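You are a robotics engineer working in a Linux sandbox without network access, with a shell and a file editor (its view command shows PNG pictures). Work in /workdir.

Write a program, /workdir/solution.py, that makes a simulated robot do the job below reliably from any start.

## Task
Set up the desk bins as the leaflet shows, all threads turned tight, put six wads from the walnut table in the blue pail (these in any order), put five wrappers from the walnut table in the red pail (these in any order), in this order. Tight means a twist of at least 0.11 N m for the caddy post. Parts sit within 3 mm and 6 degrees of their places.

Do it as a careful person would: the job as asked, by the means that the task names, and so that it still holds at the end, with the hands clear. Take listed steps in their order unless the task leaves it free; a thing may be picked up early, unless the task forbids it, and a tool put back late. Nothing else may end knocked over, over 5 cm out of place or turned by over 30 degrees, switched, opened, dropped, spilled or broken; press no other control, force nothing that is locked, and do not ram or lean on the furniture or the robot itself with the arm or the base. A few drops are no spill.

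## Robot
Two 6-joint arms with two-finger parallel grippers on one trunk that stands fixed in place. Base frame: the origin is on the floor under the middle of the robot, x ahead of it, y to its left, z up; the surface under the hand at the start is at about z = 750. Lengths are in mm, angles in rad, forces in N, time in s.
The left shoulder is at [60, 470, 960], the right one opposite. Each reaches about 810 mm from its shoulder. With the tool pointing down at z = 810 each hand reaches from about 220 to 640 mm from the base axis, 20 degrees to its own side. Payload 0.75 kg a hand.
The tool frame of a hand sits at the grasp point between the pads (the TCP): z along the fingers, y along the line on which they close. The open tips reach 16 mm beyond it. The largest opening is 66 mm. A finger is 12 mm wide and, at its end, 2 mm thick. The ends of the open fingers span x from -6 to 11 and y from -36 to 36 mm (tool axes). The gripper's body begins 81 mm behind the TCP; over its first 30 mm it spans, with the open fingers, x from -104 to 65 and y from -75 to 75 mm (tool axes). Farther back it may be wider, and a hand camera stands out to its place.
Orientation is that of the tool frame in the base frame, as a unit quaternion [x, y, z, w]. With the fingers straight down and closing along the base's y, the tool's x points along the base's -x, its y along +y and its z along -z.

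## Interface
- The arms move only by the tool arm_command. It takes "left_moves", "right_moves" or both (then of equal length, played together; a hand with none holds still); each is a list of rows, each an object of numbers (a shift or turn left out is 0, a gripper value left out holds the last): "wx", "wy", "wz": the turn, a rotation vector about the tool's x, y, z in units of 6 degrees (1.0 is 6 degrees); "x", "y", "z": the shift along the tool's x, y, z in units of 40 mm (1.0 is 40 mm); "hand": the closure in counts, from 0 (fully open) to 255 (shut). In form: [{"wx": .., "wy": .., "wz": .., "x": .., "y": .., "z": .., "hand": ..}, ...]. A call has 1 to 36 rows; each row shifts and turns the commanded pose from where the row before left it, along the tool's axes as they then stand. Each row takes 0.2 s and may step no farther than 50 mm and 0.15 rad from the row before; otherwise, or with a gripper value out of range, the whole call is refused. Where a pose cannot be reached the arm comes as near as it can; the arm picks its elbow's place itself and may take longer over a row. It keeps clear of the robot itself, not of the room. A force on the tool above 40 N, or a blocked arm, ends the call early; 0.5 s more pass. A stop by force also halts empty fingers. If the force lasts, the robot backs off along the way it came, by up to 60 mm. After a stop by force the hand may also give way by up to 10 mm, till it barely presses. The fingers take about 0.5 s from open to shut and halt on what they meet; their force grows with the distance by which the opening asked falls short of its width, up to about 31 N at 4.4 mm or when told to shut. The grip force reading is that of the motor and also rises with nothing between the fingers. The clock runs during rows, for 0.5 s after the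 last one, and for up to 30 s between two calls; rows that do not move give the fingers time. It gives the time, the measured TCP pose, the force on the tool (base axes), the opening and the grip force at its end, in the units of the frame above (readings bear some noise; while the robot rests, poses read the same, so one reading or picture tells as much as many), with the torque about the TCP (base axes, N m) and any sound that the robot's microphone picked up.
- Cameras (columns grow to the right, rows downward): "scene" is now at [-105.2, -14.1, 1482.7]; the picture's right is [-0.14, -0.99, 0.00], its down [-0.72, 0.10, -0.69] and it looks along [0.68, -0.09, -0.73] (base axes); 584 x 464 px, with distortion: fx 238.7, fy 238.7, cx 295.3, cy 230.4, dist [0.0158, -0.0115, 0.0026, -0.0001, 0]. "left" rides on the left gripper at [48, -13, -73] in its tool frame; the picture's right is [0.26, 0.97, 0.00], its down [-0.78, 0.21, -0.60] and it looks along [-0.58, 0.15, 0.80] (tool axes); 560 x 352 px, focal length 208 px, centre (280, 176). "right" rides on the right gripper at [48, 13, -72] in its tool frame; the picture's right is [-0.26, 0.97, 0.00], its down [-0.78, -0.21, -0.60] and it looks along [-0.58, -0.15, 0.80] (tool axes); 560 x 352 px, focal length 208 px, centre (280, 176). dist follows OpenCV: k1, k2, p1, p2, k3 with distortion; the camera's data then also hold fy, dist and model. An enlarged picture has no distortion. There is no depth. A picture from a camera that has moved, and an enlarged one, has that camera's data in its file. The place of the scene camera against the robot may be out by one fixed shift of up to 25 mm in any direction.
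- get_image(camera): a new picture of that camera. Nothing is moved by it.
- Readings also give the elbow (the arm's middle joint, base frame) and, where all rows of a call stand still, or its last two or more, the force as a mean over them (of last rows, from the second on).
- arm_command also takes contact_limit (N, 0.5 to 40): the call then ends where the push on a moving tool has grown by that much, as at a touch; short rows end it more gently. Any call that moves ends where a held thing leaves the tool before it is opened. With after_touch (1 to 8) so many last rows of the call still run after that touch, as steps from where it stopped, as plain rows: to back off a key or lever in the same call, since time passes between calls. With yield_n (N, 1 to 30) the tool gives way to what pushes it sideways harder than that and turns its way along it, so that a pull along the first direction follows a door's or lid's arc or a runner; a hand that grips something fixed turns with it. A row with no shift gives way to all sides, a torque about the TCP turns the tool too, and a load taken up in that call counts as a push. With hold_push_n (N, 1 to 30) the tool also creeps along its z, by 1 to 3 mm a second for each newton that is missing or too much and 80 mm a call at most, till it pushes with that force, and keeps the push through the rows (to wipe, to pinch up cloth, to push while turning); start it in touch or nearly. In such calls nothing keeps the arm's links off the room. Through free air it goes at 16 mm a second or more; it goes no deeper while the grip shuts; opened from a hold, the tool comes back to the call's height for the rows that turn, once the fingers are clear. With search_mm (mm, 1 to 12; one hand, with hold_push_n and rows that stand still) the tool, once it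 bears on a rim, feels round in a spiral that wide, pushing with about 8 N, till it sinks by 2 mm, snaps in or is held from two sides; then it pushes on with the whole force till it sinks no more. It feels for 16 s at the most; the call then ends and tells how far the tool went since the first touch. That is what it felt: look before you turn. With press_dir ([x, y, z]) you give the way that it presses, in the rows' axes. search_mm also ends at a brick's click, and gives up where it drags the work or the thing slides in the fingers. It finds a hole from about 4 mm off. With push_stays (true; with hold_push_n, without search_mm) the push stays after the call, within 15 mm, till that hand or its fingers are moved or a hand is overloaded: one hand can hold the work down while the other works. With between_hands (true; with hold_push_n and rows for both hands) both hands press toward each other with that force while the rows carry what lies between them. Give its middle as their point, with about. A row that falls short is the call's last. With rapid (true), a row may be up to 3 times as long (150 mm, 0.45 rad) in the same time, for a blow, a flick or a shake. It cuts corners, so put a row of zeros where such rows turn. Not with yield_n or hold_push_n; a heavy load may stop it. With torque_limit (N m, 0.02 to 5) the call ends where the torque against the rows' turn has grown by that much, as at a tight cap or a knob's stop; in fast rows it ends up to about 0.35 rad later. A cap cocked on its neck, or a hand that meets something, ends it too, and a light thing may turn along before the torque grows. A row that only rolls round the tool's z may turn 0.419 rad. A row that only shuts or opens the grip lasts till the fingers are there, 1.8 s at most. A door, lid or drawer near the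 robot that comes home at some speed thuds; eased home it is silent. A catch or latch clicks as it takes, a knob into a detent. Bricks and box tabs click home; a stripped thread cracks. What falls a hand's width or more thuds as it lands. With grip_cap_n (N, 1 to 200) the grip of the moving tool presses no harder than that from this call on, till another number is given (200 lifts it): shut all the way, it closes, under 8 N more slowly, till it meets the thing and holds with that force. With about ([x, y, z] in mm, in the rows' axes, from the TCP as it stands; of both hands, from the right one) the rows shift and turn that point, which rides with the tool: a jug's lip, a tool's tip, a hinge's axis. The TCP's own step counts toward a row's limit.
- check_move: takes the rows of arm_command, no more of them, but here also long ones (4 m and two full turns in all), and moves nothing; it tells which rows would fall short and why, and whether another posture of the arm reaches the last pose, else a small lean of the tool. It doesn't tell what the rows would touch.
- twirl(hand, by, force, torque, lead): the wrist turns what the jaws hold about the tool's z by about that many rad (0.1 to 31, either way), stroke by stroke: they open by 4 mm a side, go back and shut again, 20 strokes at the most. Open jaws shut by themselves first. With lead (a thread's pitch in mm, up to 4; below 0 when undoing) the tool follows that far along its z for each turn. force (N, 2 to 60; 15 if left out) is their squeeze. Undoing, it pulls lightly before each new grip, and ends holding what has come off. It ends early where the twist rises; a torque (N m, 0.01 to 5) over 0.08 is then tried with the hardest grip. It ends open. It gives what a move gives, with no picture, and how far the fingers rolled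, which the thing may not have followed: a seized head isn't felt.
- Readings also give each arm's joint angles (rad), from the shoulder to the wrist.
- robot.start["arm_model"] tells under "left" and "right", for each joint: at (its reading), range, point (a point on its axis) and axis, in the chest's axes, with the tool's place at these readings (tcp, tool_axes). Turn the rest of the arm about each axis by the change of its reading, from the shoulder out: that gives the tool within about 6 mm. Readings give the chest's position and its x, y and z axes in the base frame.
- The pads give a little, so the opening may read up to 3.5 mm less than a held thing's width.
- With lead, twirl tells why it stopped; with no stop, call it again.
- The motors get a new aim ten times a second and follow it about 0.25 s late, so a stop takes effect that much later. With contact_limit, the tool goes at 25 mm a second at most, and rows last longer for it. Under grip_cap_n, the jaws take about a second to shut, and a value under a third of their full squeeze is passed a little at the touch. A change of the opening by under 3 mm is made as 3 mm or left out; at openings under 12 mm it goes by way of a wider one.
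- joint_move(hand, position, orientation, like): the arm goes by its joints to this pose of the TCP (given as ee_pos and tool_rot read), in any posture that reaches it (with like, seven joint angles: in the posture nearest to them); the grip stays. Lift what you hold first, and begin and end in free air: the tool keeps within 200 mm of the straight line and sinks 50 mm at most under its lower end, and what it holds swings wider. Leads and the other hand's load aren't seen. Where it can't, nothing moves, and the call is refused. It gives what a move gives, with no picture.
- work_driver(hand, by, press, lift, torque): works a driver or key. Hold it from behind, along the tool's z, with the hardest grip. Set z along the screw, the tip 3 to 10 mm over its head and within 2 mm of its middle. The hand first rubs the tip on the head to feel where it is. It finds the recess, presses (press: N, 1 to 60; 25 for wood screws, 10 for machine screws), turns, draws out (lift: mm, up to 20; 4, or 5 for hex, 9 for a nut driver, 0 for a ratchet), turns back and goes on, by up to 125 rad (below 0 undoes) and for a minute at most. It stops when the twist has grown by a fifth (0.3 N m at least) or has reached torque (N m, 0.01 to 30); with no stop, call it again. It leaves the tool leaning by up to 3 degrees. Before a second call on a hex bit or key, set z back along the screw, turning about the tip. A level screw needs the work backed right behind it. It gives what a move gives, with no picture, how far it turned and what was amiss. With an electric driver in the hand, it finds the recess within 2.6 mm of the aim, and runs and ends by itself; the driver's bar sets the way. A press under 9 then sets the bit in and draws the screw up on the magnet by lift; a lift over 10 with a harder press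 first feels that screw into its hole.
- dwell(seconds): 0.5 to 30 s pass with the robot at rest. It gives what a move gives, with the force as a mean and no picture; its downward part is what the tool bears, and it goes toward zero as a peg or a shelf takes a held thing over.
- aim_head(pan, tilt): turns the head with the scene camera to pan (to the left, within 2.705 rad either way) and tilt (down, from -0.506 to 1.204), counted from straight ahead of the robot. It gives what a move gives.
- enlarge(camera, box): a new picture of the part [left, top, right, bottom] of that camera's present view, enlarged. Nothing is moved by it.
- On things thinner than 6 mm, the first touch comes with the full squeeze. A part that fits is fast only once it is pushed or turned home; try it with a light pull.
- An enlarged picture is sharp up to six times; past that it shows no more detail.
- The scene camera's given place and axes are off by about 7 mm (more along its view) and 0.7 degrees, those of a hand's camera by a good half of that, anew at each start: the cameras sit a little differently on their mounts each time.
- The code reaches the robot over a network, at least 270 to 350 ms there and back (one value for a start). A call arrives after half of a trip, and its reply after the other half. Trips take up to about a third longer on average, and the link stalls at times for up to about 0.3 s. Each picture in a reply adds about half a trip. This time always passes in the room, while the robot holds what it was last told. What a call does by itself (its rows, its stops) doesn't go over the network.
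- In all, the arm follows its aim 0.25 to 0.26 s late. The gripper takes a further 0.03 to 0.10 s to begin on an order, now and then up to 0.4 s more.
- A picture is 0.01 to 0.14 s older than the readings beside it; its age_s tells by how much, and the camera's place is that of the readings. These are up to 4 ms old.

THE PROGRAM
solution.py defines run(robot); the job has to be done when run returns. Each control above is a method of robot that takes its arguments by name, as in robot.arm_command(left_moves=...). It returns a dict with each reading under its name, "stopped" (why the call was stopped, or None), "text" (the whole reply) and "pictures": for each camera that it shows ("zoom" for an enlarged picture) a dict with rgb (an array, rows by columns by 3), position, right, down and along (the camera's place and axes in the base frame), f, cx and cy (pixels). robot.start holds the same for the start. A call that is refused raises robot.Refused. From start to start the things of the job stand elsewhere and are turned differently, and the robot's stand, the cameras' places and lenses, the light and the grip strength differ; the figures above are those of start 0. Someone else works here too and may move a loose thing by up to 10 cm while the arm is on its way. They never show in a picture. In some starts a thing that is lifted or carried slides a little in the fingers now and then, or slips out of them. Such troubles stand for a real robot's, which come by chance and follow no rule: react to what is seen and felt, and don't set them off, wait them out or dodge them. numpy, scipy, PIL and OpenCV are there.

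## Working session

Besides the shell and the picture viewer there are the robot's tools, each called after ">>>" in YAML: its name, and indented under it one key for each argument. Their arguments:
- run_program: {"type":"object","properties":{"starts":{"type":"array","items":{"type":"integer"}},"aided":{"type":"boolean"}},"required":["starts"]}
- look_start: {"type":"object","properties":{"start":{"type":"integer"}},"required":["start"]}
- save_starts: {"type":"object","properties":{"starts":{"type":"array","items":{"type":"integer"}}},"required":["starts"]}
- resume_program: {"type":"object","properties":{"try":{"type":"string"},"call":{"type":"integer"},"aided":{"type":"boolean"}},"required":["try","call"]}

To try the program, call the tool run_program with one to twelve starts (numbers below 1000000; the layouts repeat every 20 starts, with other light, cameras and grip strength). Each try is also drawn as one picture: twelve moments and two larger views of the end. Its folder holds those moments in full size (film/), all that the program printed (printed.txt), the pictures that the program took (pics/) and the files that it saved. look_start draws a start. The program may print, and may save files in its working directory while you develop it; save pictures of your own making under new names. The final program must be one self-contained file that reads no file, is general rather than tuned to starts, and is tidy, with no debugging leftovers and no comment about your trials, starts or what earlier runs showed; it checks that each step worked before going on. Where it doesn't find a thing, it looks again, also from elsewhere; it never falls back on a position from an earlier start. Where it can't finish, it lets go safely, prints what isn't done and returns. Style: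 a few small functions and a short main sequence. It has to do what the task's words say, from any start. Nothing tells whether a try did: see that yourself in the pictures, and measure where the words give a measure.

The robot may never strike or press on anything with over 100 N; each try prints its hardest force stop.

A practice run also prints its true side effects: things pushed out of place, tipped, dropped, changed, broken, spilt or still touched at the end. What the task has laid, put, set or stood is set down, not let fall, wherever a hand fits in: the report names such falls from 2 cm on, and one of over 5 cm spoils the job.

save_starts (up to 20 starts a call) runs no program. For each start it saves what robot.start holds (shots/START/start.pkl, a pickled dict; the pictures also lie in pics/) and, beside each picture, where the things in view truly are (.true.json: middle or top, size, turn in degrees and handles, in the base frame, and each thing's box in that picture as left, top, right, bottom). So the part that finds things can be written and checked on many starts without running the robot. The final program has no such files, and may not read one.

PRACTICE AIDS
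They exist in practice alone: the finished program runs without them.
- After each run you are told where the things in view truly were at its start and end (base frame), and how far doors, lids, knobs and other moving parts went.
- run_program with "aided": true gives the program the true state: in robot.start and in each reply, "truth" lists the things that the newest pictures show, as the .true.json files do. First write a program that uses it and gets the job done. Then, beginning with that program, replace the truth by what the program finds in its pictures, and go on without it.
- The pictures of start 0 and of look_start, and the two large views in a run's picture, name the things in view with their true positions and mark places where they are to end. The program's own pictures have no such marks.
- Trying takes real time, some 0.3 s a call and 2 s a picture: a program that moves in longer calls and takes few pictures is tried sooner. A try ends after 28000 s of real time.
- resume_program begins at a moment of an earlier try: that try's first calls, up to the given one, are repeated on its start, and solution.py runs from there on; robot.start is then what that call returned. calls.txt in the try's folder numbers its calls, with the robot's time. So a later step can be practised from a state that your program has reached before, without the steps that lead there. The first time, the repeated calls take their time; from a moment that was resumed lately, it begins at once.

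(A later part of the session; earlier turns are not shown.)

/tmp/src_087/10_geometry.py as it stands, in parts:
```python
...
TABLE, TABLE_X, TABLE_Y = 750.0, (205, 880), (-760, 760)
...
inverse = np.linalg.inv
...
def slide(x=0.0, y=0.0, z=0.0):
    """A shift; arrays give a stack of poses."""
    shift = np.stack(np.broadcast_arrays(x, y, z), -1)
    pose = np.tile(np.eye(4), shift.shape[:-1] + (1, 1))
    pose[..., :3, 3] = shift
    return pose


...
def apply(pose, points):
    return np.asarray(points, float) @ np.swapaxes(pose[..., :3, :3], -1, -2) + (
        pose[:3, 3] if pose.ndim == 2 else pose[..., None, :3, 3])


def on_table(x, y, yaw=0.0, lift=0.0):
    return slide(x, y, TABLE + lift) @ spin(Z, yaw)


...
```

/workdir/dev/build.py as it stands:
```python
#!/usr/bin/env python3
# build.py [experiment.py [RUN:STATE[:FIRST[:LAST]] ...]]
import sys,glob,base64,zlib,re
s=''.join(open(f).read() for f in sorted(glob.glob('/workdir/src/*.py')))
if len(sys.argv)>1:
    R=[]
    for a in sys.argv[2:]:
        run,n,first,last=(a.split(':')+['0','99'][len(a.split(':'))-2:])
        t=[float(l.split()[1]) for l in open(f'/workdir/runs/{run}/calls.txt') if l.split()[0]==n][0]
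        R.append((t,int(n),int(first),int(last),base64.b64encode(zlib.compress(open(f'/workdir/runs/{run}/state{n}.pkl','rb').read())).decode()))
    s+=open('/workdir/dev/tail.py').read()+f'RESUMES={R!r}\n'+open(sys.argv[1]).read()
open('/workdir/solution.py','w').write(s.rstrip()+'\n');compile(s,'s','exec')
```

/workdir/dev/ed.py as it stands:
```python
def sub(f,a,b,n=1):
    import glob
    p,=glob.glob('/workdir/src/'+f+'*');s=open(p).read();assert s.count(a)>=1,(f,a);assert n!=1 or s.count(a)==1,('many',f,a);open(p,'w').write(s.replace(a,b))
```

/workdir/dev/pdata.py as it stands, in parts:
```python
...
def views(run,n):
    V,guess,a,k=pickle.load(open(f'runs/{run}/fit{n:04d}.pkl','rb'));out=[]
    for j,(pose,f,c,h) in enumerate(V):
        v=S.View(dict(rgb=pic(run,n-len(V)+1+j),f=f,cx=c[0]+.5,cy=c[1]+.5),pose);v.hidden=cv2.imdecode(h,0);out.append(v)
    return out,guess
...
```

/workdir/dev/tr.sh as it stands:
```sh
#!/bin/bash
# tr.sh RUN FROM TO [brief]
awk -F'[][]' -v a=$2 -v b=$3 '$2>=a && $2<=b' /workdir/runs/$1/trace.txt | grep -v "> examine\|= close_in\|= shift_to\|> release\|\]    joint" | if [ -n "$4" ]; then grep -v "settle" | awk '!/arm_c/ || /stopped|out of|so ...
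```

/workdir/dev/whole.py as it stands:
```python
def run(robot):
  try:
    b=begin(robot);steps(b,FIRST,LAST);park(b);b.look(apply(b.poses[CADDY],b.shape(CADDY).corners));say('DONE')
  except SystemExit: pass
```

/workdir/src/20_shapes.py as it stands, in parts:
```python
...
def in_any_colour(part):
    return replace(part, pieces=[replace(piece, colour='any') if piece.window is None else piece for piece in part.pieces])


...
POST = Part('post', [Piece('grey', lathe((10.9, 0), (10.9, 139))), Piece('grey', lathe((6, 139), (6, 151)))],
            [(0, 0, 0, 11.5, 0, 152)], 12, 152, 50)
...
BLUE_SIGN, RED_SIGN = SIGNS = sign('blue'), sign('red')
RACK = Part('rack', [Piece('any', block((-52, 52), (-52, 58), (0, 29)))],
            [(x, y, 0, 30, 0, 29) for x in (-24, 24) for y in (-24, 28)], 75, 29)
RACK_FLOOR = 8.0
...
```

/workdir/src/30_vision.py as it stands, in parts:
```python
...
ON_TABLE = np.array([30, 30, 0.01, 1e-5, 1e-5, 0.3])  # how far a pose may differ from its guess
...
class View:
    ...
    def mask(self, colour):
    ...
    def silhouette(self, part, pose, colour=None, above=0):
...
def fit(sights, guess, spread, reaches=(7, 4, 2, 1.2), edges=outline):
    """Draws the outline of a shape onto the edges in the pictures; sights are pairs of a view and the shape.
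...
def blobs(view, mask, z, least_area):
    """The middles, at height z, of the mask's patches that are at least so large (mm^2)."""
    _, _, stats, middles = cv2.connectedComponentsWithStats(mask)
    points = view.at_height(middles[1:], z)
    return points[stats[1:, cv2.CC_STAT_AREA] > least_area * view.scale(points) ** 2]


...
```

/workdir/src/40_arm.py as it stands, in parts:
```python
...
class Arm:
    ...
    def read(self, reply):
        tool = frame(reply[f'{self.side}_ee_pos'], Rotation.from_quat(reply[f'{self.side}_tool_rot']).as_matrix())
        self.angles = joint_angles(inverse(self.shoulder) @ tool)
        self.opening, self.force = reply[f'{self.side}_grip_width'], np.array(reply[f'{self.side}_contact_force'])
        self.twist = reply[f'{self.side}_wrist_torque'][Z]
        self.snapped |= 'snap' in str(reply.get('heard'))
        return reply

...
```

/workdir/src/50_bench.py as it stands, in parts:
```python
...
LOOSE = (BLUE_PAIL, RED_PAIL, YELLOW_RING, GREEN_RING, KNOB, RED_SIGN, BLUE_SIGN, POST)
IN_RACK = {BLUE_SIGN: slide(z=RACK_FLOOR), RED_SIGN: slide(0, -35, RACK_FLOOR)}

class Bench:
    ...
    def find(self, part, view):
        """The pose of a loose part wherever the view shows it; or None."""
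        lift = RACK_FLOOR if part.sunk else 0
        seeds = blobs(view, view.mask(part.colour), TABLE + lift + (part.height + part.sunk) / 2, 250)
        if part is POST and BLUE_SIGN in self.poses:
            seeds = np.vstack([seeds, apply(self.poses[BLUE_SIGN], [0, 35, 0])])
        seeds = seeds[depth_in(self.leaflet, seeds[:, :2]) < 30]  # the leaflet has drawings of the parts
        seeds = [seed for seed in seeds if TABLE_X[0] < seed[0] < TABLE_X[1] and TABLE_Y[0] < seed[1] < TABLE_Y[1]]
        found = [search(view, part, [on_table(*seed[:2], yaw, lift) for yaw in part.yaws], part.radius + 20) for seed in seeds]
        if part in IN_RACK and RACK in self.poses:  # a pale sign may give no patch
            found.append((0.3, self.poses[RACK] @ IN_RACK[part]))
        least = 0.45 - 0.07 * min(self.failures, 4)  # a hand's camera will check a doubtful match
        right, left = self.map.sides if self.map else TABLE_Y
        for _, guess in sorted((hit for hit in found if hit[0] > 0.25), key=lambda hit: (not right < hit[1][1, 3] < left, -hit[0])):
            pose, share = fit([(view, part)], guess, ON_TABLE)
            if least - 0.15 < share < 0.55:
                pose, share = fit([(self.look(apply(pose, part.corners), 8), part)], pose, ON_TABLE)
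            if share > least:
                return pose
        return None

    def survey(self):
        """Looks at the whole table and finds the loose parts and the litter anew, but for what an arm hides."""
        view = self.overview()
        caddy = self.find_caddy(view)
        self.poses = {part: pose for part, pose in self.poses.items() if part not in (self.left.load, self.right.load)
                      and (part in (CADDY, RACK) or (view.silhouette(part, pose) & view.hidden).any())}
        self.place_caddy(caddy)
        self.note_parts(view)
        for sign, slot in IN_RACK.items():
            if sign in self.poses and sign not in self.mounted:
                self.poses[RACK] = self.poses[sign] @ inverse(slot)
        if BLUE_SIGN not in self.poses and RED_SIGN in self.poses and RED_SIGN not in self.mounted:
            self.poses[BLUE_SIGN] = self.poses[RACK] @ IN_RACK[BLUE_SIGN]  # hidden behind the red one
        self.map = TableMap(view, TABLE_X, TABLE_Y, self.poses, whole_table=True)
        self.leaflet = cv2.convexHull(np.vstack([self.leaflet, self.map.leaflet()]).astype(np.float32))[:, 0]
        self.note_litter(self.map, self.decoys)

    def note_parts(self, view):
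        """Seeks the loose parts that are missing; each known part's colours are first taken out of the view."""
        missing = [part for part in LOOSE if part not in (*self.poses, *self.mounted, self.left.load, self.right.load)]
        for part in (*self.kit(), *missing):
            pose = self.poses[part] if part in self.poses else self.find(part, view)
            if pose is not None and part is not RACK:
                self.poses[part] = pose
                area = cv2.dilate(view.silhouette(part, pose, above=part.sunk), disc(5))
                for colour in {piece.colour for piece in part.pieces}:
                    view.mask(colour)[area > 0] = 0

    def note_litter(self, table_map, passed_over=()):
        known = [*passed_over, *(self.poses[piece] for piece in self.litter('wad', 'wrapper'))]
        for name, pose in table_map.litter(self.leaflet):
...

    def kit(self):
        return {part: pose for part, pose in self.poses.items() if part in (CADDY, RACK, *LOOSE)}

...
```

```bash
cd /workdir && cat src/70_handling.py src/72_raking.py src/75_caddy.py
```

```text
# ---------------------------------------------------------------- taking and setting down

STAND_OFF, HEADROOM = 65.0, 40.0  # room for the hand to draw back where it takes a thing, and where it puts it
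IN_HAND, SLIPPED = np.array([4, 4, 4, 0.006, 0.006, 0.006]), np.array([1.5, 1.5, 4, 0.02, 0.02, 0.02])
SWIVELS, TIPS = spin(Y, np.array([0, -12, 12, -25, 25]) * DEG), spin(X, np.array([-18, 18, -32, 32]) * DEG)
SLIPS = (slide(z=np.arange(0, 21, 5))[:, None] @ spin(Y, np.array([0, -4, 4, -8, 8, -12, 12, -18, 18]) * DEG)).reshape(-1, 4, 4)
LEANS, UPRIGHT = np.arange(-60, 61, 10) * DEG, np.zeros(1)
ALL_ROUND, ACROSS = np.arange(0, 360, 15) * DEG, np.arange(-30, 31, 10) * DEG
MID_PAD = slide(x=-2.3)  # a curved wall turns in the fingers unless it meets the pads in their middle


@dataclass(eq=False)
class Grips:
    """Poses of the tool in a part's frame, the opening to come with, the widths that mean a hold, and each pose's drawback."""
    poses: np.ndarray
    opening: float
    widths: tuple
    drawbacks: np.ndarray = 0.0
    sweep: bool = False
    margin: float = 3.0

    @property
    def costs(self):
        return self.drawbacks + 1.5 * np.arccos(np.clip(-self.poses[:, 2, 2], -1, 1)) ** 2

    def upright(self):
        return Grips(self.poses[self.poses[:, 2, 2] < -0.99], self.opening, self.widths)


def from_above(places, leans=LEANS):
    """Tool poses at these places that close along their y, either way round, and lean about it."""
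    return (np.reshape(places, (-1, 1, 1, 4, 4)) @ DOWN @ spin(Z, np.array([[0], [np.pi]])) @ spin(Y, leans)).reshape(-1, 4, 4)


def all_round(radius, z, slope=0.0):
    return spin(Z, ALL_ROUND) @ slide(0, radius, z) @ spin(X, -slope)


def resting(poses, opening, height):
    """The tool poses, raised till the lower fingertip is at this height."""
    tips = apply(poses, block((-3.5, 8), (-opening / 2 - 2, opening / 2 + 2), (16,)))
    return slide(z=height - tips[..., 2].min(1)) @ poses


def litter_grips(turns, leans):
    turn, offset = block(turns, (-5, 0, 5)).T
    poses = resting(from_above(slide(offset) @ spin(Z, turn), leans), 66, 2.5)
    return Grips(poses, 66, (12, 58), np.repeat(0.8 * turn ** 2 + abs(offset) / 30, 2 * len(leans)), sweep=True)


def sign_grips(side):
    """By an upper corner, with the hand leaning far out to that side and its camera low."""
    poses = slide(25 * side, 0, 41) @ spin(Z, np.pi * (side > 0)) @ DOWN @ spin(Y, np.array([-52, -56, -60]) * DEG)
    return Grips(poses, 13, (1.5, 7), np.array([1, 0, 0]), margin=0)


GRIPS = {'pail': Grips(from_above(all_round(56.2, 113, 4.4 * DEG)) @ MID_PAD, 30, (0.3, 10)),
         'ring': Grips(resting(from_above(all_round(57.6, 0)), 0, 3), 34, (5, 16)),
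         'knob': Grips(from_above(all_round(0, 24)[:12], LEANS[1:-1]), 62, (33, 43)),
         'post': Grips(from_above(all_round(0, 92)[:12], LEANS[2:-2]), 46, (17, 25)),
         'sign': sign_grips(1),
         'wad': litter_grips(np.arange(-90, 76, 15) * DEG, LEANS),
         'wrapper': litter_grips(ACROSS, UPRIGHT)}
ASLANT = litter_grips(ACROSS, LEANS)  # a last resort, as leaning fingers have a poor hold of a wrapper


def grips_of(part):
    return BY_ONE_WALL if part is CADDY else GRIPS[part.name.split()[-1]]


def merits(bench, arm, part, place, grips, wanted, room=HEADROOM):
    """How well each wanted grip serves with the part at this place; minus infinity where it does not."""
    merit = np.full(len(grips.poses), -np.inf)
    rows = np.flatnonzero(wanted)
    angles = arm.angles_for(place @ grips.poses[rows, None] @ slide(z=[0, -25, -room]))
    free = leeway(angles).min(1) * (np.ptp(angles, axis=1).max(1) < 1)
    rows, angles, free = rows[free > 0.02], angles[free > 0.02], free[free > 0.02]
    gaps = bench.room({part: place}).clearance(arm, angles, grips.opening, enough=12).reshape(-1, 3).min(1)
    merit[rows] = np.where(gaps > grips.margin, gaps / 12 + 2 * np.minimum(free, 0.3), -np.inf)
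    return merit


def choose(bench, part, grips, arms, places=None, start=None):
    """The best arm, grip and place for taking the part from where it is, or from start, to one of the places; or None."""
    options = []
    for arm in arms:
        merit = merits(bench, arm, part, bench.poses[part] if start is None else start, grips, np.ones(len(grips.poses)), STAND_OFF)
        merit += bench.vary(0.15, len(merit)) - grips.costs
        best = np.isfinite(merit) & (merit >= np.sort(merit)[-min(len(merit), 400 // len([0] if places is None else places) + 20)])
        for place in [None] if places is None else places:
            total = merit if place is None else merit + merits(bench, arm, part, place, grips, best)
            options.append((total.max(), arm, grips.poses[total.argmax()], place))
    merit, *choice = max(options, key=lambda option: option[0])
    return choice if np.isfinite(merit) else None


def choose_along(bench, part, grips, track):
    """The best arm and grip for leading the part along a track of poses; or None."""
    options = []
    for arm in bench.arms:
        jumps = abs(np.diff(arm.angles_for(track[:, None] @ grips.poses), axis=0)).max((0, 2))
        merit = np.where(jumps < 0.6, bench.vary(0.15, len(jumps)) - grips.costs, -np.inf)
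        for place in track:
            merit += 2 * merits(bench, arm, part, place, grips, np.isfinite(merit), STAND_OFF) / len(track)
        options.append((merit.max(), arm, grips.poses[merit.argmax()]))
    merit, *choice = max(options, key=lambda option: option[0])
    return choice if np.isfinite(merit) else None


def measure_litter(bench, arm, piece):
    """The pose of a piece of litter by the hand's camera, or None; what was taken for a second piece at that spot is forgotten."""
    guess, span = bench.poses[piece], np.array([-75, 75])
    table_map = TableMap(arm.look(apply(guess, circle(70, 10))), guess[0, 3] + span, guess[1, 3] + span, bench.kit())
    found = [pose for name, pose in table_map.litter(bench.leaflet) if name == piece.name]
    if not found:
        bench.decoys.append(guess)
        return None
    pose = min(found, key=lambda pose: distance(pose, guess))
    for other in bench.litter('wad', 'wrapper'):
        if other is not piece and distance(bench.poses[other], pose) < 30:
            del bench.poses[other]
    return on_table(*pose[:2, 3], yaw_of(guess) + (piece.name == 'wrapper') * wrap(2 * (yaw_of(pose) - yaw_of(guess))) / 2)


def examine(bench, arm, part):
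    """Measures a part with the hand's camera; tells whether it was where it had been thought to be."""
    guess = bench.poses[part]
    if part.name in ('wad', 'wrapper'):
        pose = measure_litter(bench, arm, part)
    else:
        view, shape = arm.look(apply(guess, part.corners * [1.2, 1.2, 1])), bench.shape(part)
        if part in SIGNS:  # the hand's camera sees it edge on, and tells only how far ahead it is
            pose = match(bench.look(apply(guess, circle(60, 20))), shape, guess)
            pose = pose if pose is None else fit([(view, shape)], pose, AHEAD, (6, 3, 1.5))[0]
        else:
            pose = match(view, in_any_colour(shape) if bench.failures % 4 == 3 and part is not CADDY else shape, guess)
    if pose is None:
        if part is not CADDY:
            del bench.poses[part]
        raise Trouble(f'the {part.name} is no longer where it was')
    bench.poses[part] = pose
    return distance(pose, guess) < 15 and abs(wrap(yaw_of(pose) - yaw_of(guess))) < 20 * DEG


def sweep_up(arm):
    """Shuts the fingers gently with their tips on the table, to catch a thing that is widest at its foot."""
    step = arm.angles_for(slide(z=-2) @ arm.pose) - arm.angles
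    for _ in range(10):
        if arm.force[Z] < 5.5:
            arm.send([arm.aim + step])
    arm.grip(0, grip_cap_n=12)
    arm.relax()


def approach(bench, arm, part, grip):
    """Brings the open hand before the part and looks at it; gives False if it has moved and must be thought over."""
    park(bench, but=arm)
    arm.grip(66)
    travel(bench, arm, arm.angles_for(bench.poses[part] @ grip @ slide(z=-STAND_OFF)))
    return examine(bench, arm, part)


def close_in(bench, arm, part, grips, grip):
    """Brings the fingers round the part and shuts them; gives False if it has moved."""
    if not approach(bench, arm, part, grip) or leeway(arm.angles_for(bench.poses[part] @ grip)) < 0:
        return False
    tool = bench.poses[part] @ grip
    arm.grip(grips.opening)
    arm.go(tool @ slide(z=-28))
    arm.settle(tool @ slide(z=-28), 3.5 if grips.sweep else 1.5)
    arm.go(tool, 8, contact_limit=10)
    if np.linalg.norm(change_between(arm.pose, tool)[:3]) > (13 if grips.sweep else 7):
        arm.go(tool @ slide(z=-STAND_OFF))
        raise Trouble(f'the fingers met something on their way to the {part.name}')
    if grips.sweep:
        sweep_up(arm)
    arm.load, arm.load_pose = part, inverse(arm.pose) @ bench.poses.pop(part)
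    arm.grip(0, grip_cap_n=20 if grips.sweep else 200)
    if not grips.widths[0] < arm.opening < grips.widths[1]:
        release(bench, arm, grips.opening)
        raise Trouble(f'the fingers missed the {part.name}')
    return True


def take(bench, arm, part, grips, grip):
    if not close_in(bench, arm, part, grips, grip):
        return False
    start = arm.pose
    stopped = arm.go(slide(z=15) @ start, 6)
    if stopped or arm.opening < grips.widths[0]:
        if stopped:
            arm.go(start, 6, contact_limit=8)
        release(bench, arm, grips.opening)
        raise Trouble(f'the {part.name} did not come up')
    if part.sunk:
        arm.go(slide(z=part.sunk + 15) @ start, 10)
    return True


def between(start, end, count=12):
    return np.array([nudged(start, share * change_between(start, end)) for share in np.linspace(0, 1, count)])


def lead_to(bench, part, grips, goal):
    """Slides the part to the goal without lifting it; gives False if no grip serves all the way."""
    choice = choose_along(bench, part, grips, between(bench.poses[part], goal))
    if choice and close_in(bench, choice[0], part, grips, choice[1]):
        arm = choice[0]
        arm.follow(arm.angles_for(between(arm.pose @ arm.load_pose, goal) @ inverse(arm.load_pose)), 12)
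        if part is CADDY:
            arm.insist(holding(arm, goal))
        release(bench, arm, grips.opening)
        bench.poses[part] = goal
    return bool(choice)


def release(bench, arm, opening):
    """Lets go of the load where it is and backs out."""
    arm.relax()
    bench.poses[arm.load], arm.load = arm.pose @ arm.load_pose, None
    arm.back_out(opening)


def strain(arm, pose):
    """How unlikely it is that the load has come to this pose: it swivels between the pads more readily than it slides or tips."""
    moved = change_between(np.eye(4), inverse(arm.pose) @ pose @ inverse(arm.load_pose))
    return 0.05 + np.linalg.norm(moved[:3]) / 120 + 0.7 * np.hypot(moved[3], moved[5]) + 0.15 * abs(moved[4])


def locate_load(bench, arm, sunk=0.0):
    """Measures how the part lies in the hand, with the hand's camera and the scene camera together."""
    part, guess = replace(arm.load, sunk=sunk), arm.pose @ arm.load_pose
    corners = apply(guess, part.corners * 1.2)
    if arm.load in (KNOB, POST):  # their gloss takes on other colours
        part = in_any_colour(part)
    sights = [(arm.look(corners), part)]
    if arm.load is not KNOB:  # which the hand hides from the scene camera
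        sights.append((bench.look(corners), part))
    pose, share = fit(sights, guess, IN_HAND, (4, 3, 2, 1.2))
    moves, spread, reaches = [*SWIVELS, *TIPS] if arm.load in RINGS else SWIVELS, FREE, (12, 8, 4, 2, 1.2)
    if arm.load is POST:  # dark among dark things, it is found only from a close guess
        moves, spread, reaches = SLIPS, SLIPPED, (4, 3, 2, 1.2)
    for move in moves if share < 0.8 else ():
        other, better = fit(sights, arm.pose @ move @ arm.load_pose, spread, reaches)
        merit = max(better - strain(arm, other), min(better - 0.2, 0.4) * (arm.load in RINGS))
        if merit > share:
            pose, share = other, merit
    if share < 0.35:
        raise Trouble(f'the {part.name} is not seen in the hand')
    arm.load_pose = inverse(arm.pose) @ pose


def holding(arm, place, above=0.0):
    """The tool's pose that has the load so far above a place."""
    return slide(z=above) @ place @ inverse(arm.load_pose)


def set_down(bench, arm, place):
    opening = grips_of(arm.load).opening
    travel(bench, arm, arm.angles_for(holding(arm, place, 22)))
    if arm.load in LOOSE:
        with contextlib.suppress(Trouble):
            locate_load(bench, arm)
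        arm.go(holding(arm, place, 12))
    arm.go(holding(arm, place, -1.5 if arm.load in LOOSE else 7), 8, contact_limit=8)
    release(bench, arm, opening)


def free_spots(bench, part, near, keep_out=None):
    """Bare places on the table for the part, the nearest to a point first."""
    spots = bench.map.bare_spots(min(part.radius + 12, 70))
    points = np.insert(spots, 2, TABLE + 10, axis=1)[:, None]
    spots = spots[bench.room({part: None}).gaps(points, 120, 0)[:, 0] > part.radius + 22]
    spots = spots[(spots[:, 0] > PLATFORM_X + part.radius + 25) & (spots[:, 0] < 700)]
    if keep_out is not None:
        spots = spots[depth_in(keep_out, spots) < -part.radius]
    return spots[np.argsort(np.linalg.norm(spots - near, axis=1))]


def shift_to(bench, part, spots, suits):
    """Moves the part to the first of the spots where it can be put so that it suits; gives False if there is none."""
    start, grips, refused = bench.poses[part], replace(grips_of(part), opening=max(grips_of(part).opening, 44)), []
    arms = [arm for arm in bench.arms if choose(bench, part, grips, [arm])]
    for spot in spots if arms else ():
        if len(refused) < 25 and all(np.linalg.norm(spot - other) > 35 for other in refused):
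            places = [place for place in on_table(*spot, yaw_of(start) + ALL_ROUND[::3]) if suits(place)]
            choice = choose(bench, part, grips, arms, places) if places else None
            if choice:
                arm, grip, place = choice
                if take(bench, arm, part, grips, grip):
                    set_down(bench, arm, place)
                return True
            refused.append(spot)
    return False


def stays_clear(room, track, points):
    """Tells whether these points, led along a track of poses, keep off all things or come no nearer to them."""
    gaps = room.gaps(apply(track, points), table=0).min(1)
    return gaps.min() > min(gaps[0] - 2, 8)


def in_easy_reach(arm, spots, farthest=540):
    away = np.linalg.norm(spots - arm.shoulder[:2, 3], axis=1)
    return (away > 270) & (away < farthest)


def pick_for(bench, part, grips, arm, places=None):
    """Takes the part with a grip that serves for one of the places, setting it down on the way if need be."""
    for _ in range(5):
        if arm.load is part:
            return
        if part not in bench.poses:
            look_for(bench, part)
        choice = choose(bench, part, grips, [arm], places)
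        if choice:
            take(bench, arm, part, grips, choice[1])
            continue
        for farthest in () if part.sunk else (540, 600, 660, 700):
            spots = free_spots(bench, part, bench.poses[part][:2, 3])
            spots = spots[in_easy_reach(arm, spots, farthest)]
            if shift_to(bench, part, spots, lambda place: choose(bench, part, grips, [arm], places, place)):
                break
        else:
            raise Trouble(f'there is no way to take the {part.name}')
    raise Trouble(f'the {part.name} could not be taken')


def best_place(bench, arm, places):
    """The place that is best to reach with the load as it is held."""
    grip = Grips(inverse(arm.load_pose)[None], grips_of(arm.load).opening, ())
    return max(places, key=lambda place: max(merits(bench, arm, arm.load, place, grip, [True])[0], -9)
               - 0.2 * abs(arm.angles_for(holding(arm, place)) - arm.angles).max())


def put_aside(bench, arm):
    """Sets the load down on a free spot."""
    travel(bench, arm, arm.home)
    bench.survey()
    spots = free_spots(bench, arm.load, arm.pose[:2, 3] + bench.vary(60, 2))
    spots = spots[in_easy_reach(arm, spots, 620)]
    places = [place for spot in spots[::1 + len(spots) // 8] for place in on_table(*spot, ALL_ROUND[::3])]
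    if not places:
        raise Trouble(f'there is no room for the {arm.load.name}')
    set_down(bench, arm, best_place(bench, arm, places))


def hand_over(bench, giver, taker, grips, meeting, place):
    """The taker takes the giver's load in the air, with a grip that serves for the place."""
    part = giver.load
    travel(bench, giver, giver.angles_for(holding(giver, meeting)))
    locate_load(bench, giver)
    giver.go(holding(giver, meeting))
    giver.settle(holding(giver, meeting), 1.5)
    bench.poses[part] = giver.pose @ giver.load_pose
    choice = choose(bench, part, grips, [taker], place[None])
    if not (choice and close_in(bench, taker, part, grips, choice[1])):
        raise Trouble(f'the {part.name} cannot be handed over')
    release(bench, giver, grips.opening)
    del bench.poses[part]


# ---------------------------------------------------------------- raking litter that the fingers cannot take

RAKE_OPENING, RAKE_LIFT = 18.0, slide(z=30)
# where the fingertips are set down: so far beside a piece's middle, behind its end and above the table
BEHIND = ((0, 5, 2), (0, -1, 2), (-20, 0, 2), (20, 0, 2))
ON_TOP = ((0, -11, 6), (0, -22, 12))
RAKINGS = [(lean, *touchdown) for touchdowns in (BEHIND, ON_TOP) for lean in (0, 25 * DEG, 42 * DEG) for touchdown in touchdowns]


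def raking_poses(bench, arm, track, least_lean):
    """Tool poses that lead both fingertips abreast along a track, leaning as far as the reach demands; or None."""
    lean = np.maximum(np.interp(distance(track, arm.shoulder), (570, 690, 740), (0, 32 * DEG, 52 * DEG)), least_lean)
    heading, roll = block(np.arange(-75, 76, 15) * DEG if least_lean else (0,), ALL_ROUND).T[..., None]
    tools = slide(*track[:, :3, 3].T) @ spin(Z, arm.bearing(track) + heading) @ DOWN @ spin(Y, -lean) @ spin(Z, roll) @ slide(z=-16)
    angles = arm.angles_for(np.stack([tools, RAKE_LIFT @ tools @ slide(z=-35)], 2))
    free = leeway(angles).min((1, 2)) * (abs(np.diff(angles, axis=1)).max((1, 2, 3)) < 0.8)
    askew = abs(tools[:, 0, :3, Y] @ unit((track[-1] - track[0])[:3, 3])) + 2 * abs(tools[:, 0, Z, Y])
    rows = np.flatnonzero((free > 0) & (askew < 0.7))
    gaps = Room(bench.kit(), bench.leaflet + [3, 0]).clearance(arm, angles[rows], RAKE_OPENING, enough=12)
    gaps = gaps.reshape(-1, 2 * len(track)).min(1)
    merit = np.where(gaps > 4, 1 + gaps / 12 + np.minimum(free[rows], 0.3) - askew[rows], 0)
    return tools[rows[merit.argmax()]] if merit.any() else None


def rake(bench, arm, tools):
    """Sets the fingertips down behind a piece of litter, or on it, and draws it along with them."""
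    if distance(arm.shoulder, tools[-1]) > distance(arm.shoulder, tools[0]) - 20:
        tools = slide(z=3.5) @ tools  # fingertips that are pushed over the table dig in
    park(bench, but=arm)
    arm.grip(RAKE_OPENING)
    travel(bench, arm, arm.angles_for(RAKE_LIFT @ tools[0] @ slide(z=-35)))
    arm.go(RAKE_LIFT @ tools[0])
    arm.go(tools[0], 8, contact_limit=20)
    arm.relax()
    tools = slide(z=max((arm.pose - tools[0])[2, 3] - 4, 0)) @ tools
    arm.follow(arm.angles_for(tools[1:], LOWEST[2]), 12, push=1, contact_limit=25)
    arm.go(RAKE_LIFT @ arm.pose)
    arm.grip(66)
    look_round(bench)


def rake_free(bench, piece):
    """Rakes a piece of litter to the nearest spot where it can be taken; gives False if there is no way."""
    if piece not in bench.poses:
        return False
    watcher = hover_over(bench, bench.poses[piece], (190, 270))
    if watcher and not examine(bench, watcher, piece) and choose(bench, piece, grips_of(piece), bench.arms):
        return True
    start, kit = bench.poses[piece], Room(bench.kit(), bench.leaflet)
    spots = free_spots(bench, piece, start[:2, 3] + bench.vary(15, 2))
    spots = spots[in_easy_reach(bench.left, spots, 560) | in_easy_reach(bench.right, spots, 560)]
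    ways = spots - start[:2, 3]
    kinds = np.c_[np.arctan2(*ways.T[::-1]) // (8 * DEG), np.linalg.norm(ways, axis=1) // 50]
    spots = spots[np.sort(np.unique(kinds, axis=0, return_index=True)[1])]  # the nearest one for each heading and length
    tracks = (between(start, on_table(*spot, yaw_of(start)), 6) for spot in spots)
    clear = itertools.islice((track for track in tracks if stays_clear(kit, track, circle(piece.radius, 10, count=12))), 50)
    for (lean, beside, gap, height), track in itertools.product(RAKINGS + bench.vary(1.5, 4) * [0, 1, 1, 0], clear):
        back = unit((track[0] - track[-1])[:3, 3])
        behind = back * (np.linalg.norm(back @ start[:3, :3] * piece.corners.max(0)) + gap) + np.cross(back, [0, 0, beside])
        for arm in sorted(bench.arms, key=lambda arm: distance(arm.shoulder, start)):
            tools = raking_poses(bench, arm, slide(*behind[:2], height) @ track, lean)
            if tools is not None and choose(bench, piece, grips_of(piece), bench.arms, start=track[-1]):
                rake(bench, arm, tools)
                return True
    return False

# ---------------------------------------------------------------- bringing the caddy within reach of both arms

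WORK_X, WORK_YAW, TURNING_X = 346.0, -90 * DEG, 400.0
BODY_X = 256.0  # by its own readings, the robot lets a hand with a sign come no nearer to its body
BY_BOTH_WELLS = Grips(from_above(slide(0, WELL_Y, 28) @ spin(Z, np.pi / 2), LEANS[2:-2]), 66, (50, 60))
WELL_WALLS = slide([[-WELL_X], [WELL_X]], WELL_Y) @ all_round(54.5, 0)
BY_ONE_WALL = Grips(resting(from_above(WELL_WALLS) @ MID_PAD, 0, PLATE + 5), 26, (2.5, 10))
BY_ONE_WALL.drawbacks = np.linalg.norm(BY_ONE_WALL.poses[:, :2, 3], axis=1) / 40
FOOTPRINT = box_points((-150, 150), (-74, 74), (10, 25))


def room_for_signs(bench, caddy):
    """How much nearer than at this pose the caddy could stand, for both hands still to get to the signs' slots."""
    angles = [arm.angles_for(caddy @ SEATS[sign] @ sign_grips(-arm.sign).poses[0]) for arm, sign in zip(bench.arms, SIGNS)]
    return (bench.left.shoulder @ joint_frames(np.array(angles))[-1])[:, 0, 3].min() - BODY_X


def workplace(bench):
    """The caddy's place: as far ahead as the signs need, as far right as the right hand needs to stand upright over the post."""
    ahead = WORK_X + max(16 - room_for_signs(bench, on_table(WORK_X, 0, WORK_YAW)), 0)
    places = on_table(ahead, np.arange(0, -61, -5), WORK_YAW)
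    elbow = bench.right.angles_for(places @ SEATS[POST] @ GRIPS['post'].upright().poses[0] @ slide(z=-HEADROOM))[:, 2]
    return places[np.argmax(np.minimum(elbow, 0.62))]


def turn_to_go(pose):
    return wrap(WORK_YAW - yaw_of(pose))


def caddy_lane(pose, goal):
    """The outline of the ground that the caddy will cross, and that the hands need beside it."""
    areas = [apply(pose, FOOTPRINT * [1.1, 1, 1]), apply(goal, FOOTPRINT * [1.25, 1.2, 1])]
    if abs(turn_to_go(pose)) > 35 * DEG:
        areas.append(circle(180, 0, TURNING_X))
    return cv2.convexHull(np.vstack(areas)[:, :2].astype(np.float32))[:, 0]


def clear_lane(bench):
    """Moves the small things out of the caddy's way as far as it can, each to the side of the arm that will need it."""
    lane = caddy_lane(bench.poses[CADDY], workplace(bench))
    behind = bench.poses[CADDY][0, 3] + 40
    for _ in range(20):
        in_way = [part for part, pose in bench.poses.items() if part is not CADDY and part is not RACK and not part.sunk
                  and depth_in(lane, pose[None, :2, 3])[0] > -min(part.radius, 30) and pose[0, 3] < behind]
        if not (any(move_aside(bench, part, lane, wanted) for wanted in (True, False) for part in in_way)
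                or any(rake_free(bench, part) for part in in_way if part not in LOOSE)):
            return


def move_aside(bench, part, lane, to_its_side):
    arm = bench.arm_for(part)
    spots = free_spots(bench, part, np.array([330, 330 * arm.sign]) if to_its_side else bench.poses[part][:2, 3], lane)
    return shift_to(bench, part, spots[in_easy_reach(arm, spots)] if to_its_side else spots, lambda place: True)


def next_stages(pose, goal):
    """Where the caddy might go next and by which grips, the best first."""
    x, y, yaw, turn = pose[0, 3], pose[1, 3], yaw_of(pose), turn_to_go(pose)
    if abs(turn) < 35 * DEG:
        yield goal, BY_BOTH_WELLS
        if x < TURNING_X + 40:
            yield goal, BY_ONE_WALL
    else:
        for grips, share in itertools.product((BY_BOTH_WELLS, BY_ONE_WALL), (1, 0.5)):
            if x < TURNING_X + 40:
                yield on_table(TURNING_X, 0, yaw + share * np.clip(turn, -100 * DEG, 100 * DEG)), grips
        yield on_table(TURNING_X, 0, yaw), BY_BOTH_WELLS
    for grips, step, share in itertools.product((BY_BOTH_WELLS, BY_ONE_WALL), (130, 70), (1, 0.4)):
        if x > TURNING_X + 20:
            yield on_table(max(x - step, TURNING_X), y * share, yaw), grips
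    yield on_table(x + 15, y + np.sign(y) * 40, yaw), BY_ONE_WALL


def drag_once(bench):
    """Takes the caddy a stage on; litter that could not be cleared is pushed along if there is no way past it."""
    for passed_over in ((CADDY,), (CADDY, *bench.litter('wad', 'wrapper'))):
        others = bench.room(dict.fromkeys(passed_over))
        for goal, grips in next_stages(bench.poses[CADDY], workplace(bench)):
            if stays_clear(others, between(bench.poses[CADDY], goal), FOOTPRINT) and lead_to(bench, CADDY, grips, goal):
                return bench.place_caddy(bench.poses[CADDY])
    raise Trouble('there is no way to draw the caddy nearer')


def fetch_caddy(bench, slack):
    for _ in range(8):
        look_round(bench)
        off = abs(change_between(bench.poses[CADDY], workplace(bench)))
        if (off < slack * np.array([7, 12, 1, 1, 1, 5 * DEG])).all() and room_for_signs(bench, bench.poses[CADDY]) > 0:
            return
        clear_lane(bench)
        drag_once(bench)
    raise Trouble('the caddy does not come to its place')
```

```bash
cd /workdir && cat > /tmp/t1.py <<'E'
exec(open('dev/pdata.py').read())
run='097_start205'
V,g=views(run,19)
v=V[0]
sil=v.silhouette(S.POST,g,above=50)>0
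val=v.hsv[...,2];w=(v.rgb[...,0]-v.rgb[...,2]-1)/(val+.01)
print('warm post',np.percentile(w[sil],[10,50,90]),'sat',np.percentile(v.hsv[...,1][sil],[10,50,90]),'table',np.percentile(w[~sil],[10,50,90]),'hidden',v.hidden.sum())
print(S.fit([(v,S.POST)],g,S.ON_TABLE)[1],S.fit([(v,S.in_any_colour(S.POST))],g,S.ON_TABLE)[1])
for n in (15,16,17,18):
    V,g=views(run,n);print(n,S.fit([(V[0],S.POST)],g,S.ON_TABLE)[1],S.fit([(V[0],S.in_any_colour(S.POST))],g,S.ON_TABLE)[1])
E
python3 /tmp/t1.py; W=150 dev/tr.sh 097_start197 640 780 | grep "stopped\|STEP\|put_in_pail\|trouble" | cut -c1-190
```

```text
warm post [-0.   0.1  0.2] sat [0.1 0.1 0.2] table [0.4 0.5 0.5] hidden 0
0.27956989247311825 0.989247311827957
15 0.3218390804597701 0.2988505747126437
16 0.3372093023255814 0.36046511627906974
17 0.3448275862068966 0.45454545454545453
18 0.29069767441860467 0.38823529411764707
[642] STEP put wad 2 in the blue pail
[654] > put_in_pail left blue pail
[661] STEP put wad 3 in the blue pail
[665] arm_c l n=4 {'contact_limit': 10} p=[734.4 428.7 767.3] F=[-2.4 0.5 1.3] w=65.9 T=0.02 t=1119.0 stopped in row 4 (left hand): the force on the t
[675] > put_in_pail left blue pail
[676] arm_c l n=16 p=[368.9 104.9 916.6] F=[ 0.6 -0.1 -0.6] w=20.5 T=0.05 t=1137.6 stopped in row 16 (left hand): the held thing left the tool
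[678] STEP put wad 4 in the blue pail
[691] > put_in_pail right blue pail
[692] arm_c r n=36 p=[ 468.2 -209.2 851.1] F=[-0.1 0.2 -0.4] w=3.5 T=-0.01 t=1173.7 stopped in row 14 (right hand): the held thing left the tool
[694] ! put_in_pail the wad has slipped out of the fingers
[694] ## trouble bin_piece wad blue pail : the wad has slipped out of the fingers
[694] checkpoint trouble 694
[710] > put_in_pail left blue pail
[717] STEP put wad 5 in the blue pail
[731] > put_in_pail right blue pail
[732] arm_c r n=18 p=[406.7 64.6 931.5] F=[-1. -2.6 -0.3] w=0.3 T=-0.02 t=1247.8 heard: thud stopped in row 17 (right hand): the held thing left the t
[734] STEP put wad 6 in the blue pail
[746] > put_in_pail right blue pail
[753] STEP check for stray wads
[768] > put_in_pail right blue pail
```

```bash
cd /workdir && cat > /tmp/e1.py <<'E'
exec(open('dev/ed.py').read())
sub('50',"IN_RACK = {BLUE_SIGN: slide(z=RACK_FLOOR), RED_SIGN: slide(0, -35, RACK_FLOOR)}",
"IN_RACK = {POST: slide(0, 35, RACK_FLOOR), BLUE_SIGN: slide(z=RACK_FLOOR), RED_SIGN: slide(0, -35, RACK_FLOOR)}")
sub('50','''        lift = RACK_FLOOR if part.sunk else 0
        seeds = blobs(view, view.mask(part.colour), TABLE + lift + (part.height + part.sunk) / 2, 250)
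        if part is POST and BLUE_SIGN in self.poses:
            seeds = np.vstack([seeds, apply(self.poses[BLUE_SIGN], [0, 35, 0])])
''','''        if part is POST and RACK in self.poses:  # there its outline is enough, whatever tint the light gives it
            pose, share = fit([(view, in_any_colour(part))], self.poses[RACK] @ IN_RACK[part], ON_TABLE)
            if share > 0.65:
                return on_table(*pose[:2, 3], 0, RACK_FLOOR)
        lift = RACK_FLOOR if part.sunk else 0
        seeds = blobs(view, view.mask(part.colour), TABLE + lift + (part.height + part.sunk) / 2, 250)
''')
sub('50','''        if part in IN_RACK and RACK in self.poses:  # a pale sign may give no patch
''','''        if part in IN_RACK and RACK in self.poses:  # a pale part may give no patch
''')
sub('50','''        for sign, slot in IN_RACK.items():
            if sign in self.poses and sign not in self.mounted:
                self.poses[RACK] = self.poses[sign] @ inverse(slot)
        if BLUE_SIGN not in self.poses and RED_SIGN in self.poses and RED_SIGN not in self.mounted:
            self.poses[BLUE_SIGN] = self.poses[RACK] @ IN_RACK[BLUE_SIGN]  # hidden behind the red one
''','''        if self.racked_signs():  # what else belongs in the rack may be hidden there
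            self.poses.update({part: self.poses[RACK] @ IN_RACK[part] for part in self.missing() if part in IN_RACK})
''')
sub('50','''        missing = [part for part in LOOSE if part not in (*self.poses, *self.mounted, self.left.load, self.right.load)]
        for part in (*self.kit(), *missing):
''','''        for part in (*self.kit(), *self.missing()):
''')
sub('50','''                    view.mask(colour)[area > 0] = 0
''','''                    view.mask(colour)[area > 0] = 0
            for sign in self.racked_signs():
                self.poses[RACK] = self.poses[sign] @ inverse(IN_RACK[sign])
''')
sub('50','''    def kit(self):
''','''    def missing(self):
        return [part for part in LOOSE if part not in (*self.poses, *self.mounted, self.left.load, self.right.load)]

    def racked_signs(self):
        return [sign for sign in SIGNS if sign in self.poses and sign not in self.mounted]

    def kit(self):
''')
E
python3 /tmp/e1.py; python3 dev/build.py dev/whole.py; ls dev; ls shots | wc -l; W=150 dev/tr.sh 097_start212 735 1000 | grep -v "fit post\|settle\|trim\|weigh\|fit caddy\|way_into" | grep -v "arm_c . n=1 " | grep -v "^.[0-9]*. arm_c.*t=[0-9.]*$" | cut -c1-150 | head -120
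```

```text
an1.py
an2.py
an3.py
an4.py
base.py
build.py
cal_005_start13.pkl
cal_005_start9.pkl
cams009.pkl
e1.py
e2.py
e3.py
e4.py
e5.py
e6.py
ed.py
ends.py
fitcaddy.py
fitfinger.py
hist.py
kin.py
layouts.pkl
lib.py
lit.pkl
m1.py
m2.py
mklay.py
mklit.py
mksight.py
mock.py
mont.py
off.py
ov.py
owl.py
pdata.py
pic.py
post.py
ring.py
ring2.py
rs.sh
sight005.pkl
sight023.pkl
slips.py
t1.py
t10.py
t11.py
t12.py
t13.py
t14.py
t15.py
t2.py
t3.py
t4.py
t5.py
t6.py
t7.py
t8.py
t9.py
tables.py
tail.py
tlit.py
tr.sh
vt.py
wd.py
whole.py
wr.py
x1.py
x2.py
x3.py
x4.py
x5.py
x6.py
x7.py
xlit.py
22
[741] fit blue sign <[304.2 94.6 758. ] y-94.3 t0.0> d [-0.3 1.1 0. 0. -0. 0.2] share 1.00
[741] checkpoint put the blue sign in 741
[741] STEP check the owls again
[741] > sight_owl blue pail
[742] fit blue pail <[380.3 87. 758. ] y-94.4 t0.0> d [ 1.6 -0.7 0. 0. 0. 0. ] share 0.93
[742] = sight_owl blue pail -> True 0.0s
[742] > sight_owl red pail
[743] fit red pail <[369.1 -71.5 758. ] y-94.4 t0.0> d [ 2.8 0.2 0. 0. 0. -0. ] share 0.99
[743] = sight_owl red pail -> True 0.1s
[743] checkpoint check the owls again 743
[743] STEP put wad 1 in the blue pail
[743] > close_in left wad . <[ 0. 0. 20.3] y0.0 t20.0>
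[746] = examine left wad -> True 0.1s
[755] ! close_in the fingers missed the wad
[755] ## trouble bin_piece wad blue pail : the fingers missed the wad
[755] checkpoint trouble 755
[755] > recover
[762] > close_in left wad . <[ 0. 0. 18.9] y0.0 t10.0>
[764] ! examine the wad is no longer where it was
[764] ! close_in the wad is no longer where it was
[764] ## trouble bin_piece wad blue pail : the wad is no longer where it was
[764] checkpoint trouble 764
[764] > recover
[771] > close_in left wad . <[ 0. 0. 18.5] y30.0 t0.0>
[773] = examine left wad -> True 0.1s
[780] > put_in_pail left blue pail
[787] checkpoint put wad 1 in the blue pail 787
[787] STEP put wad 2 in the blue pail
[787] > close_in left wad . <[ 0. 0. 18.5] y150.0 t0.0>
[789] = examine left wad -> True 0.1s
[798] ! close_in the wad has slipped out of the fingers
[798] ## trouble bin_piece wad blue pail : the wad has slipped out of the fingers
[798] checkpoint trouble 798
[798] > recover
[805] > close_in left wad . <[ 0. 0. 19.6] y-120.0 t10.0>
[808] ! examine the wad is no longer where it was
[808] ! close_in the wad is no longer where it was
[808] ## trouble bin_piece wad blue pail : the wad is no longer where it was
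[808] checkpoint trouble 808
[808] > recover
[815] > close_in left wad . <[ 0. 0. 18.9] y0.0 t10.0>
[817] = examine left wad -> True 0.1s
[825] > put_in_pail left blue pail
[832] checkpoint put wad 2 in the blue pail 832
[832] STEP put wad 3 in the blue pail
[832] > close_in left wad . <[ 0. 0. 19.9] y-45.0 t40.0>
[834] = examine left wad -> True 0.1s
[840] > put_in_pail left blue pail
[847] checkpoint put wad 3 in the blue pail 847
[847] STEP put wad 4 in the blue pail
[847] > close_in right wad . <[ 0. 0. 18.5] y0.0 t0.0>
[852] = examine right wad -> True 0.1s
[859] > put_in_pail right blue pail
[866] checkpoint put wad 4 in the blue pail 866
[866] STEP put wad 5 in the blue pail
[866] > seek wad blue pail a(9, 4, 4)
[873] > look_down_on <[520. 0. 750.] y0.0 t0.0>
[875] > look_down_on <[340. 290. 750.] y0.0 t0.0>
[877] > close_in left wad . <[ 0. 0. 19.6] y180.0 t10.0>
[879] ! examine the wad is no longer where it was
[879] ! close_in the wad is no longer where it was
[879] ! seek the wad is no longer where it was
[879] ## trouble bin_piece wad blue pail : the wad is no longer where it was
[879] checkpoint trouble 879
[879] > recover
[886] > seek wad blue pail a(9, 4, 4)
[891] > look_down_on <[520. 0. 750.] y0.0 t0.0>
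[893] > look_down_on <[340. 290. 750.] y0.0 t0.0>
[895] > close_in left wad . <[ 0. 0. 19.6] y180.0 t10.0>
[897] ! examine the wad is no longer where it was
[897] ! close_in the wad is no longer where it was
[897] ! seek the wad is no longer where it was
[897] ## trouble bin_piece wad blue pail : the wad is no longer where it was
[897] checkpoint trouble 897
[897] > recover
[904] > seek wad blue pail a(9, 4, 4)
[909] > look_down_on <[520. 0. 750.] y0.0 t0.0>
[911] > look_down_on <[340. 290. 750.] y0.0 t0.0>
[913] > close_in left wad . <[ 0. 0. 20.3] y180.0 t20.0>
[915] ! examine the wad is no longer where it was
[915] ! close_in the wad is no longer where it was
[915] ! seek the wad is no longer where it was
[915] ## trouble bin_piece wad blue pail : the wad is no longer where it was
[915] checkpoint trouble 915
[915] > recover
[922] > seek wad blue pail a(9, 4, 4)
[927] > look_down_on <[520. 0. 750.] y0.0 t0.0>
[929] > look_down_on <[340. 290. 750.] y0.0 t0.0>
[932] > close_in left wad . <[-5. 0. 19.6] y180.0 t10.0>
[934] = examine left wad -> True 0.1s
[940] = seek wad blue pail a(9, 4, 4) -> True 1.4s
[940] > put_in_pail left blue pail
[947] checkpoint put wad 5 in the blue pail 947
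[947] STEP put wad 6 in the blue pail
[947] > close_in left wad . <[ 0. 0. 19.6] y-165.0 t10.0>
[949] ! examine the wad is no longer where it was
[949] ! close_in the wad is no longer where it was
[949] ## trouble bin_piece wad blue pail : the wad is no longer where it was
[949] checkpoint trouble 949
[949] > recover
[956] > seek wad blue pail a(9, 4, 4)
[961] > look_down_on <[520. 0. 750.] y0.0 t0.0>
[963] > look_down_on <[340. 290. 750.] y0.0 t0.0>
[965] > close_in left wad . <[-5. 0. 18.5] y180.0 t0.0>
[967] ! examine the wad is no longer where it was
[967] ! close_in the wad is no longer where it was
[967] ! seek the wad is no longer where it was
[967] ## trouble bin_piece wad blue pail : the wad is no longer where it was
[967] checkpoint trouble 967
[967] > recover
[974] > seek wad blue pail a(9, 4, 4)
[979] > look_down_on <[520. 0. 750.] y0.0 t0.0>
[981] > look_down_on <[340. 290. 750.] y0.0 t0.0>
[983] > close_in left wad . <[ 0. 0. 18.7] y15.0 t20.0>
[985] = examine left wad -> True 0.1s
[992] = seek wad blue pail a(9, 4, 4) -> True 1.4s
[992] > put_in_pail left blue pail
[999] checkpoint put wad 6 in the blue pail 999
[999] STEP check for stray wads
[999] > seek wad blue pail a(1, 4, 4)
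```

```bash
cd /workdir && W=390 python3 dev/pic.py 097_start212:746,764,808,877,879,897,915,934,949,967,985,869 4
```

```text
(no output)
```

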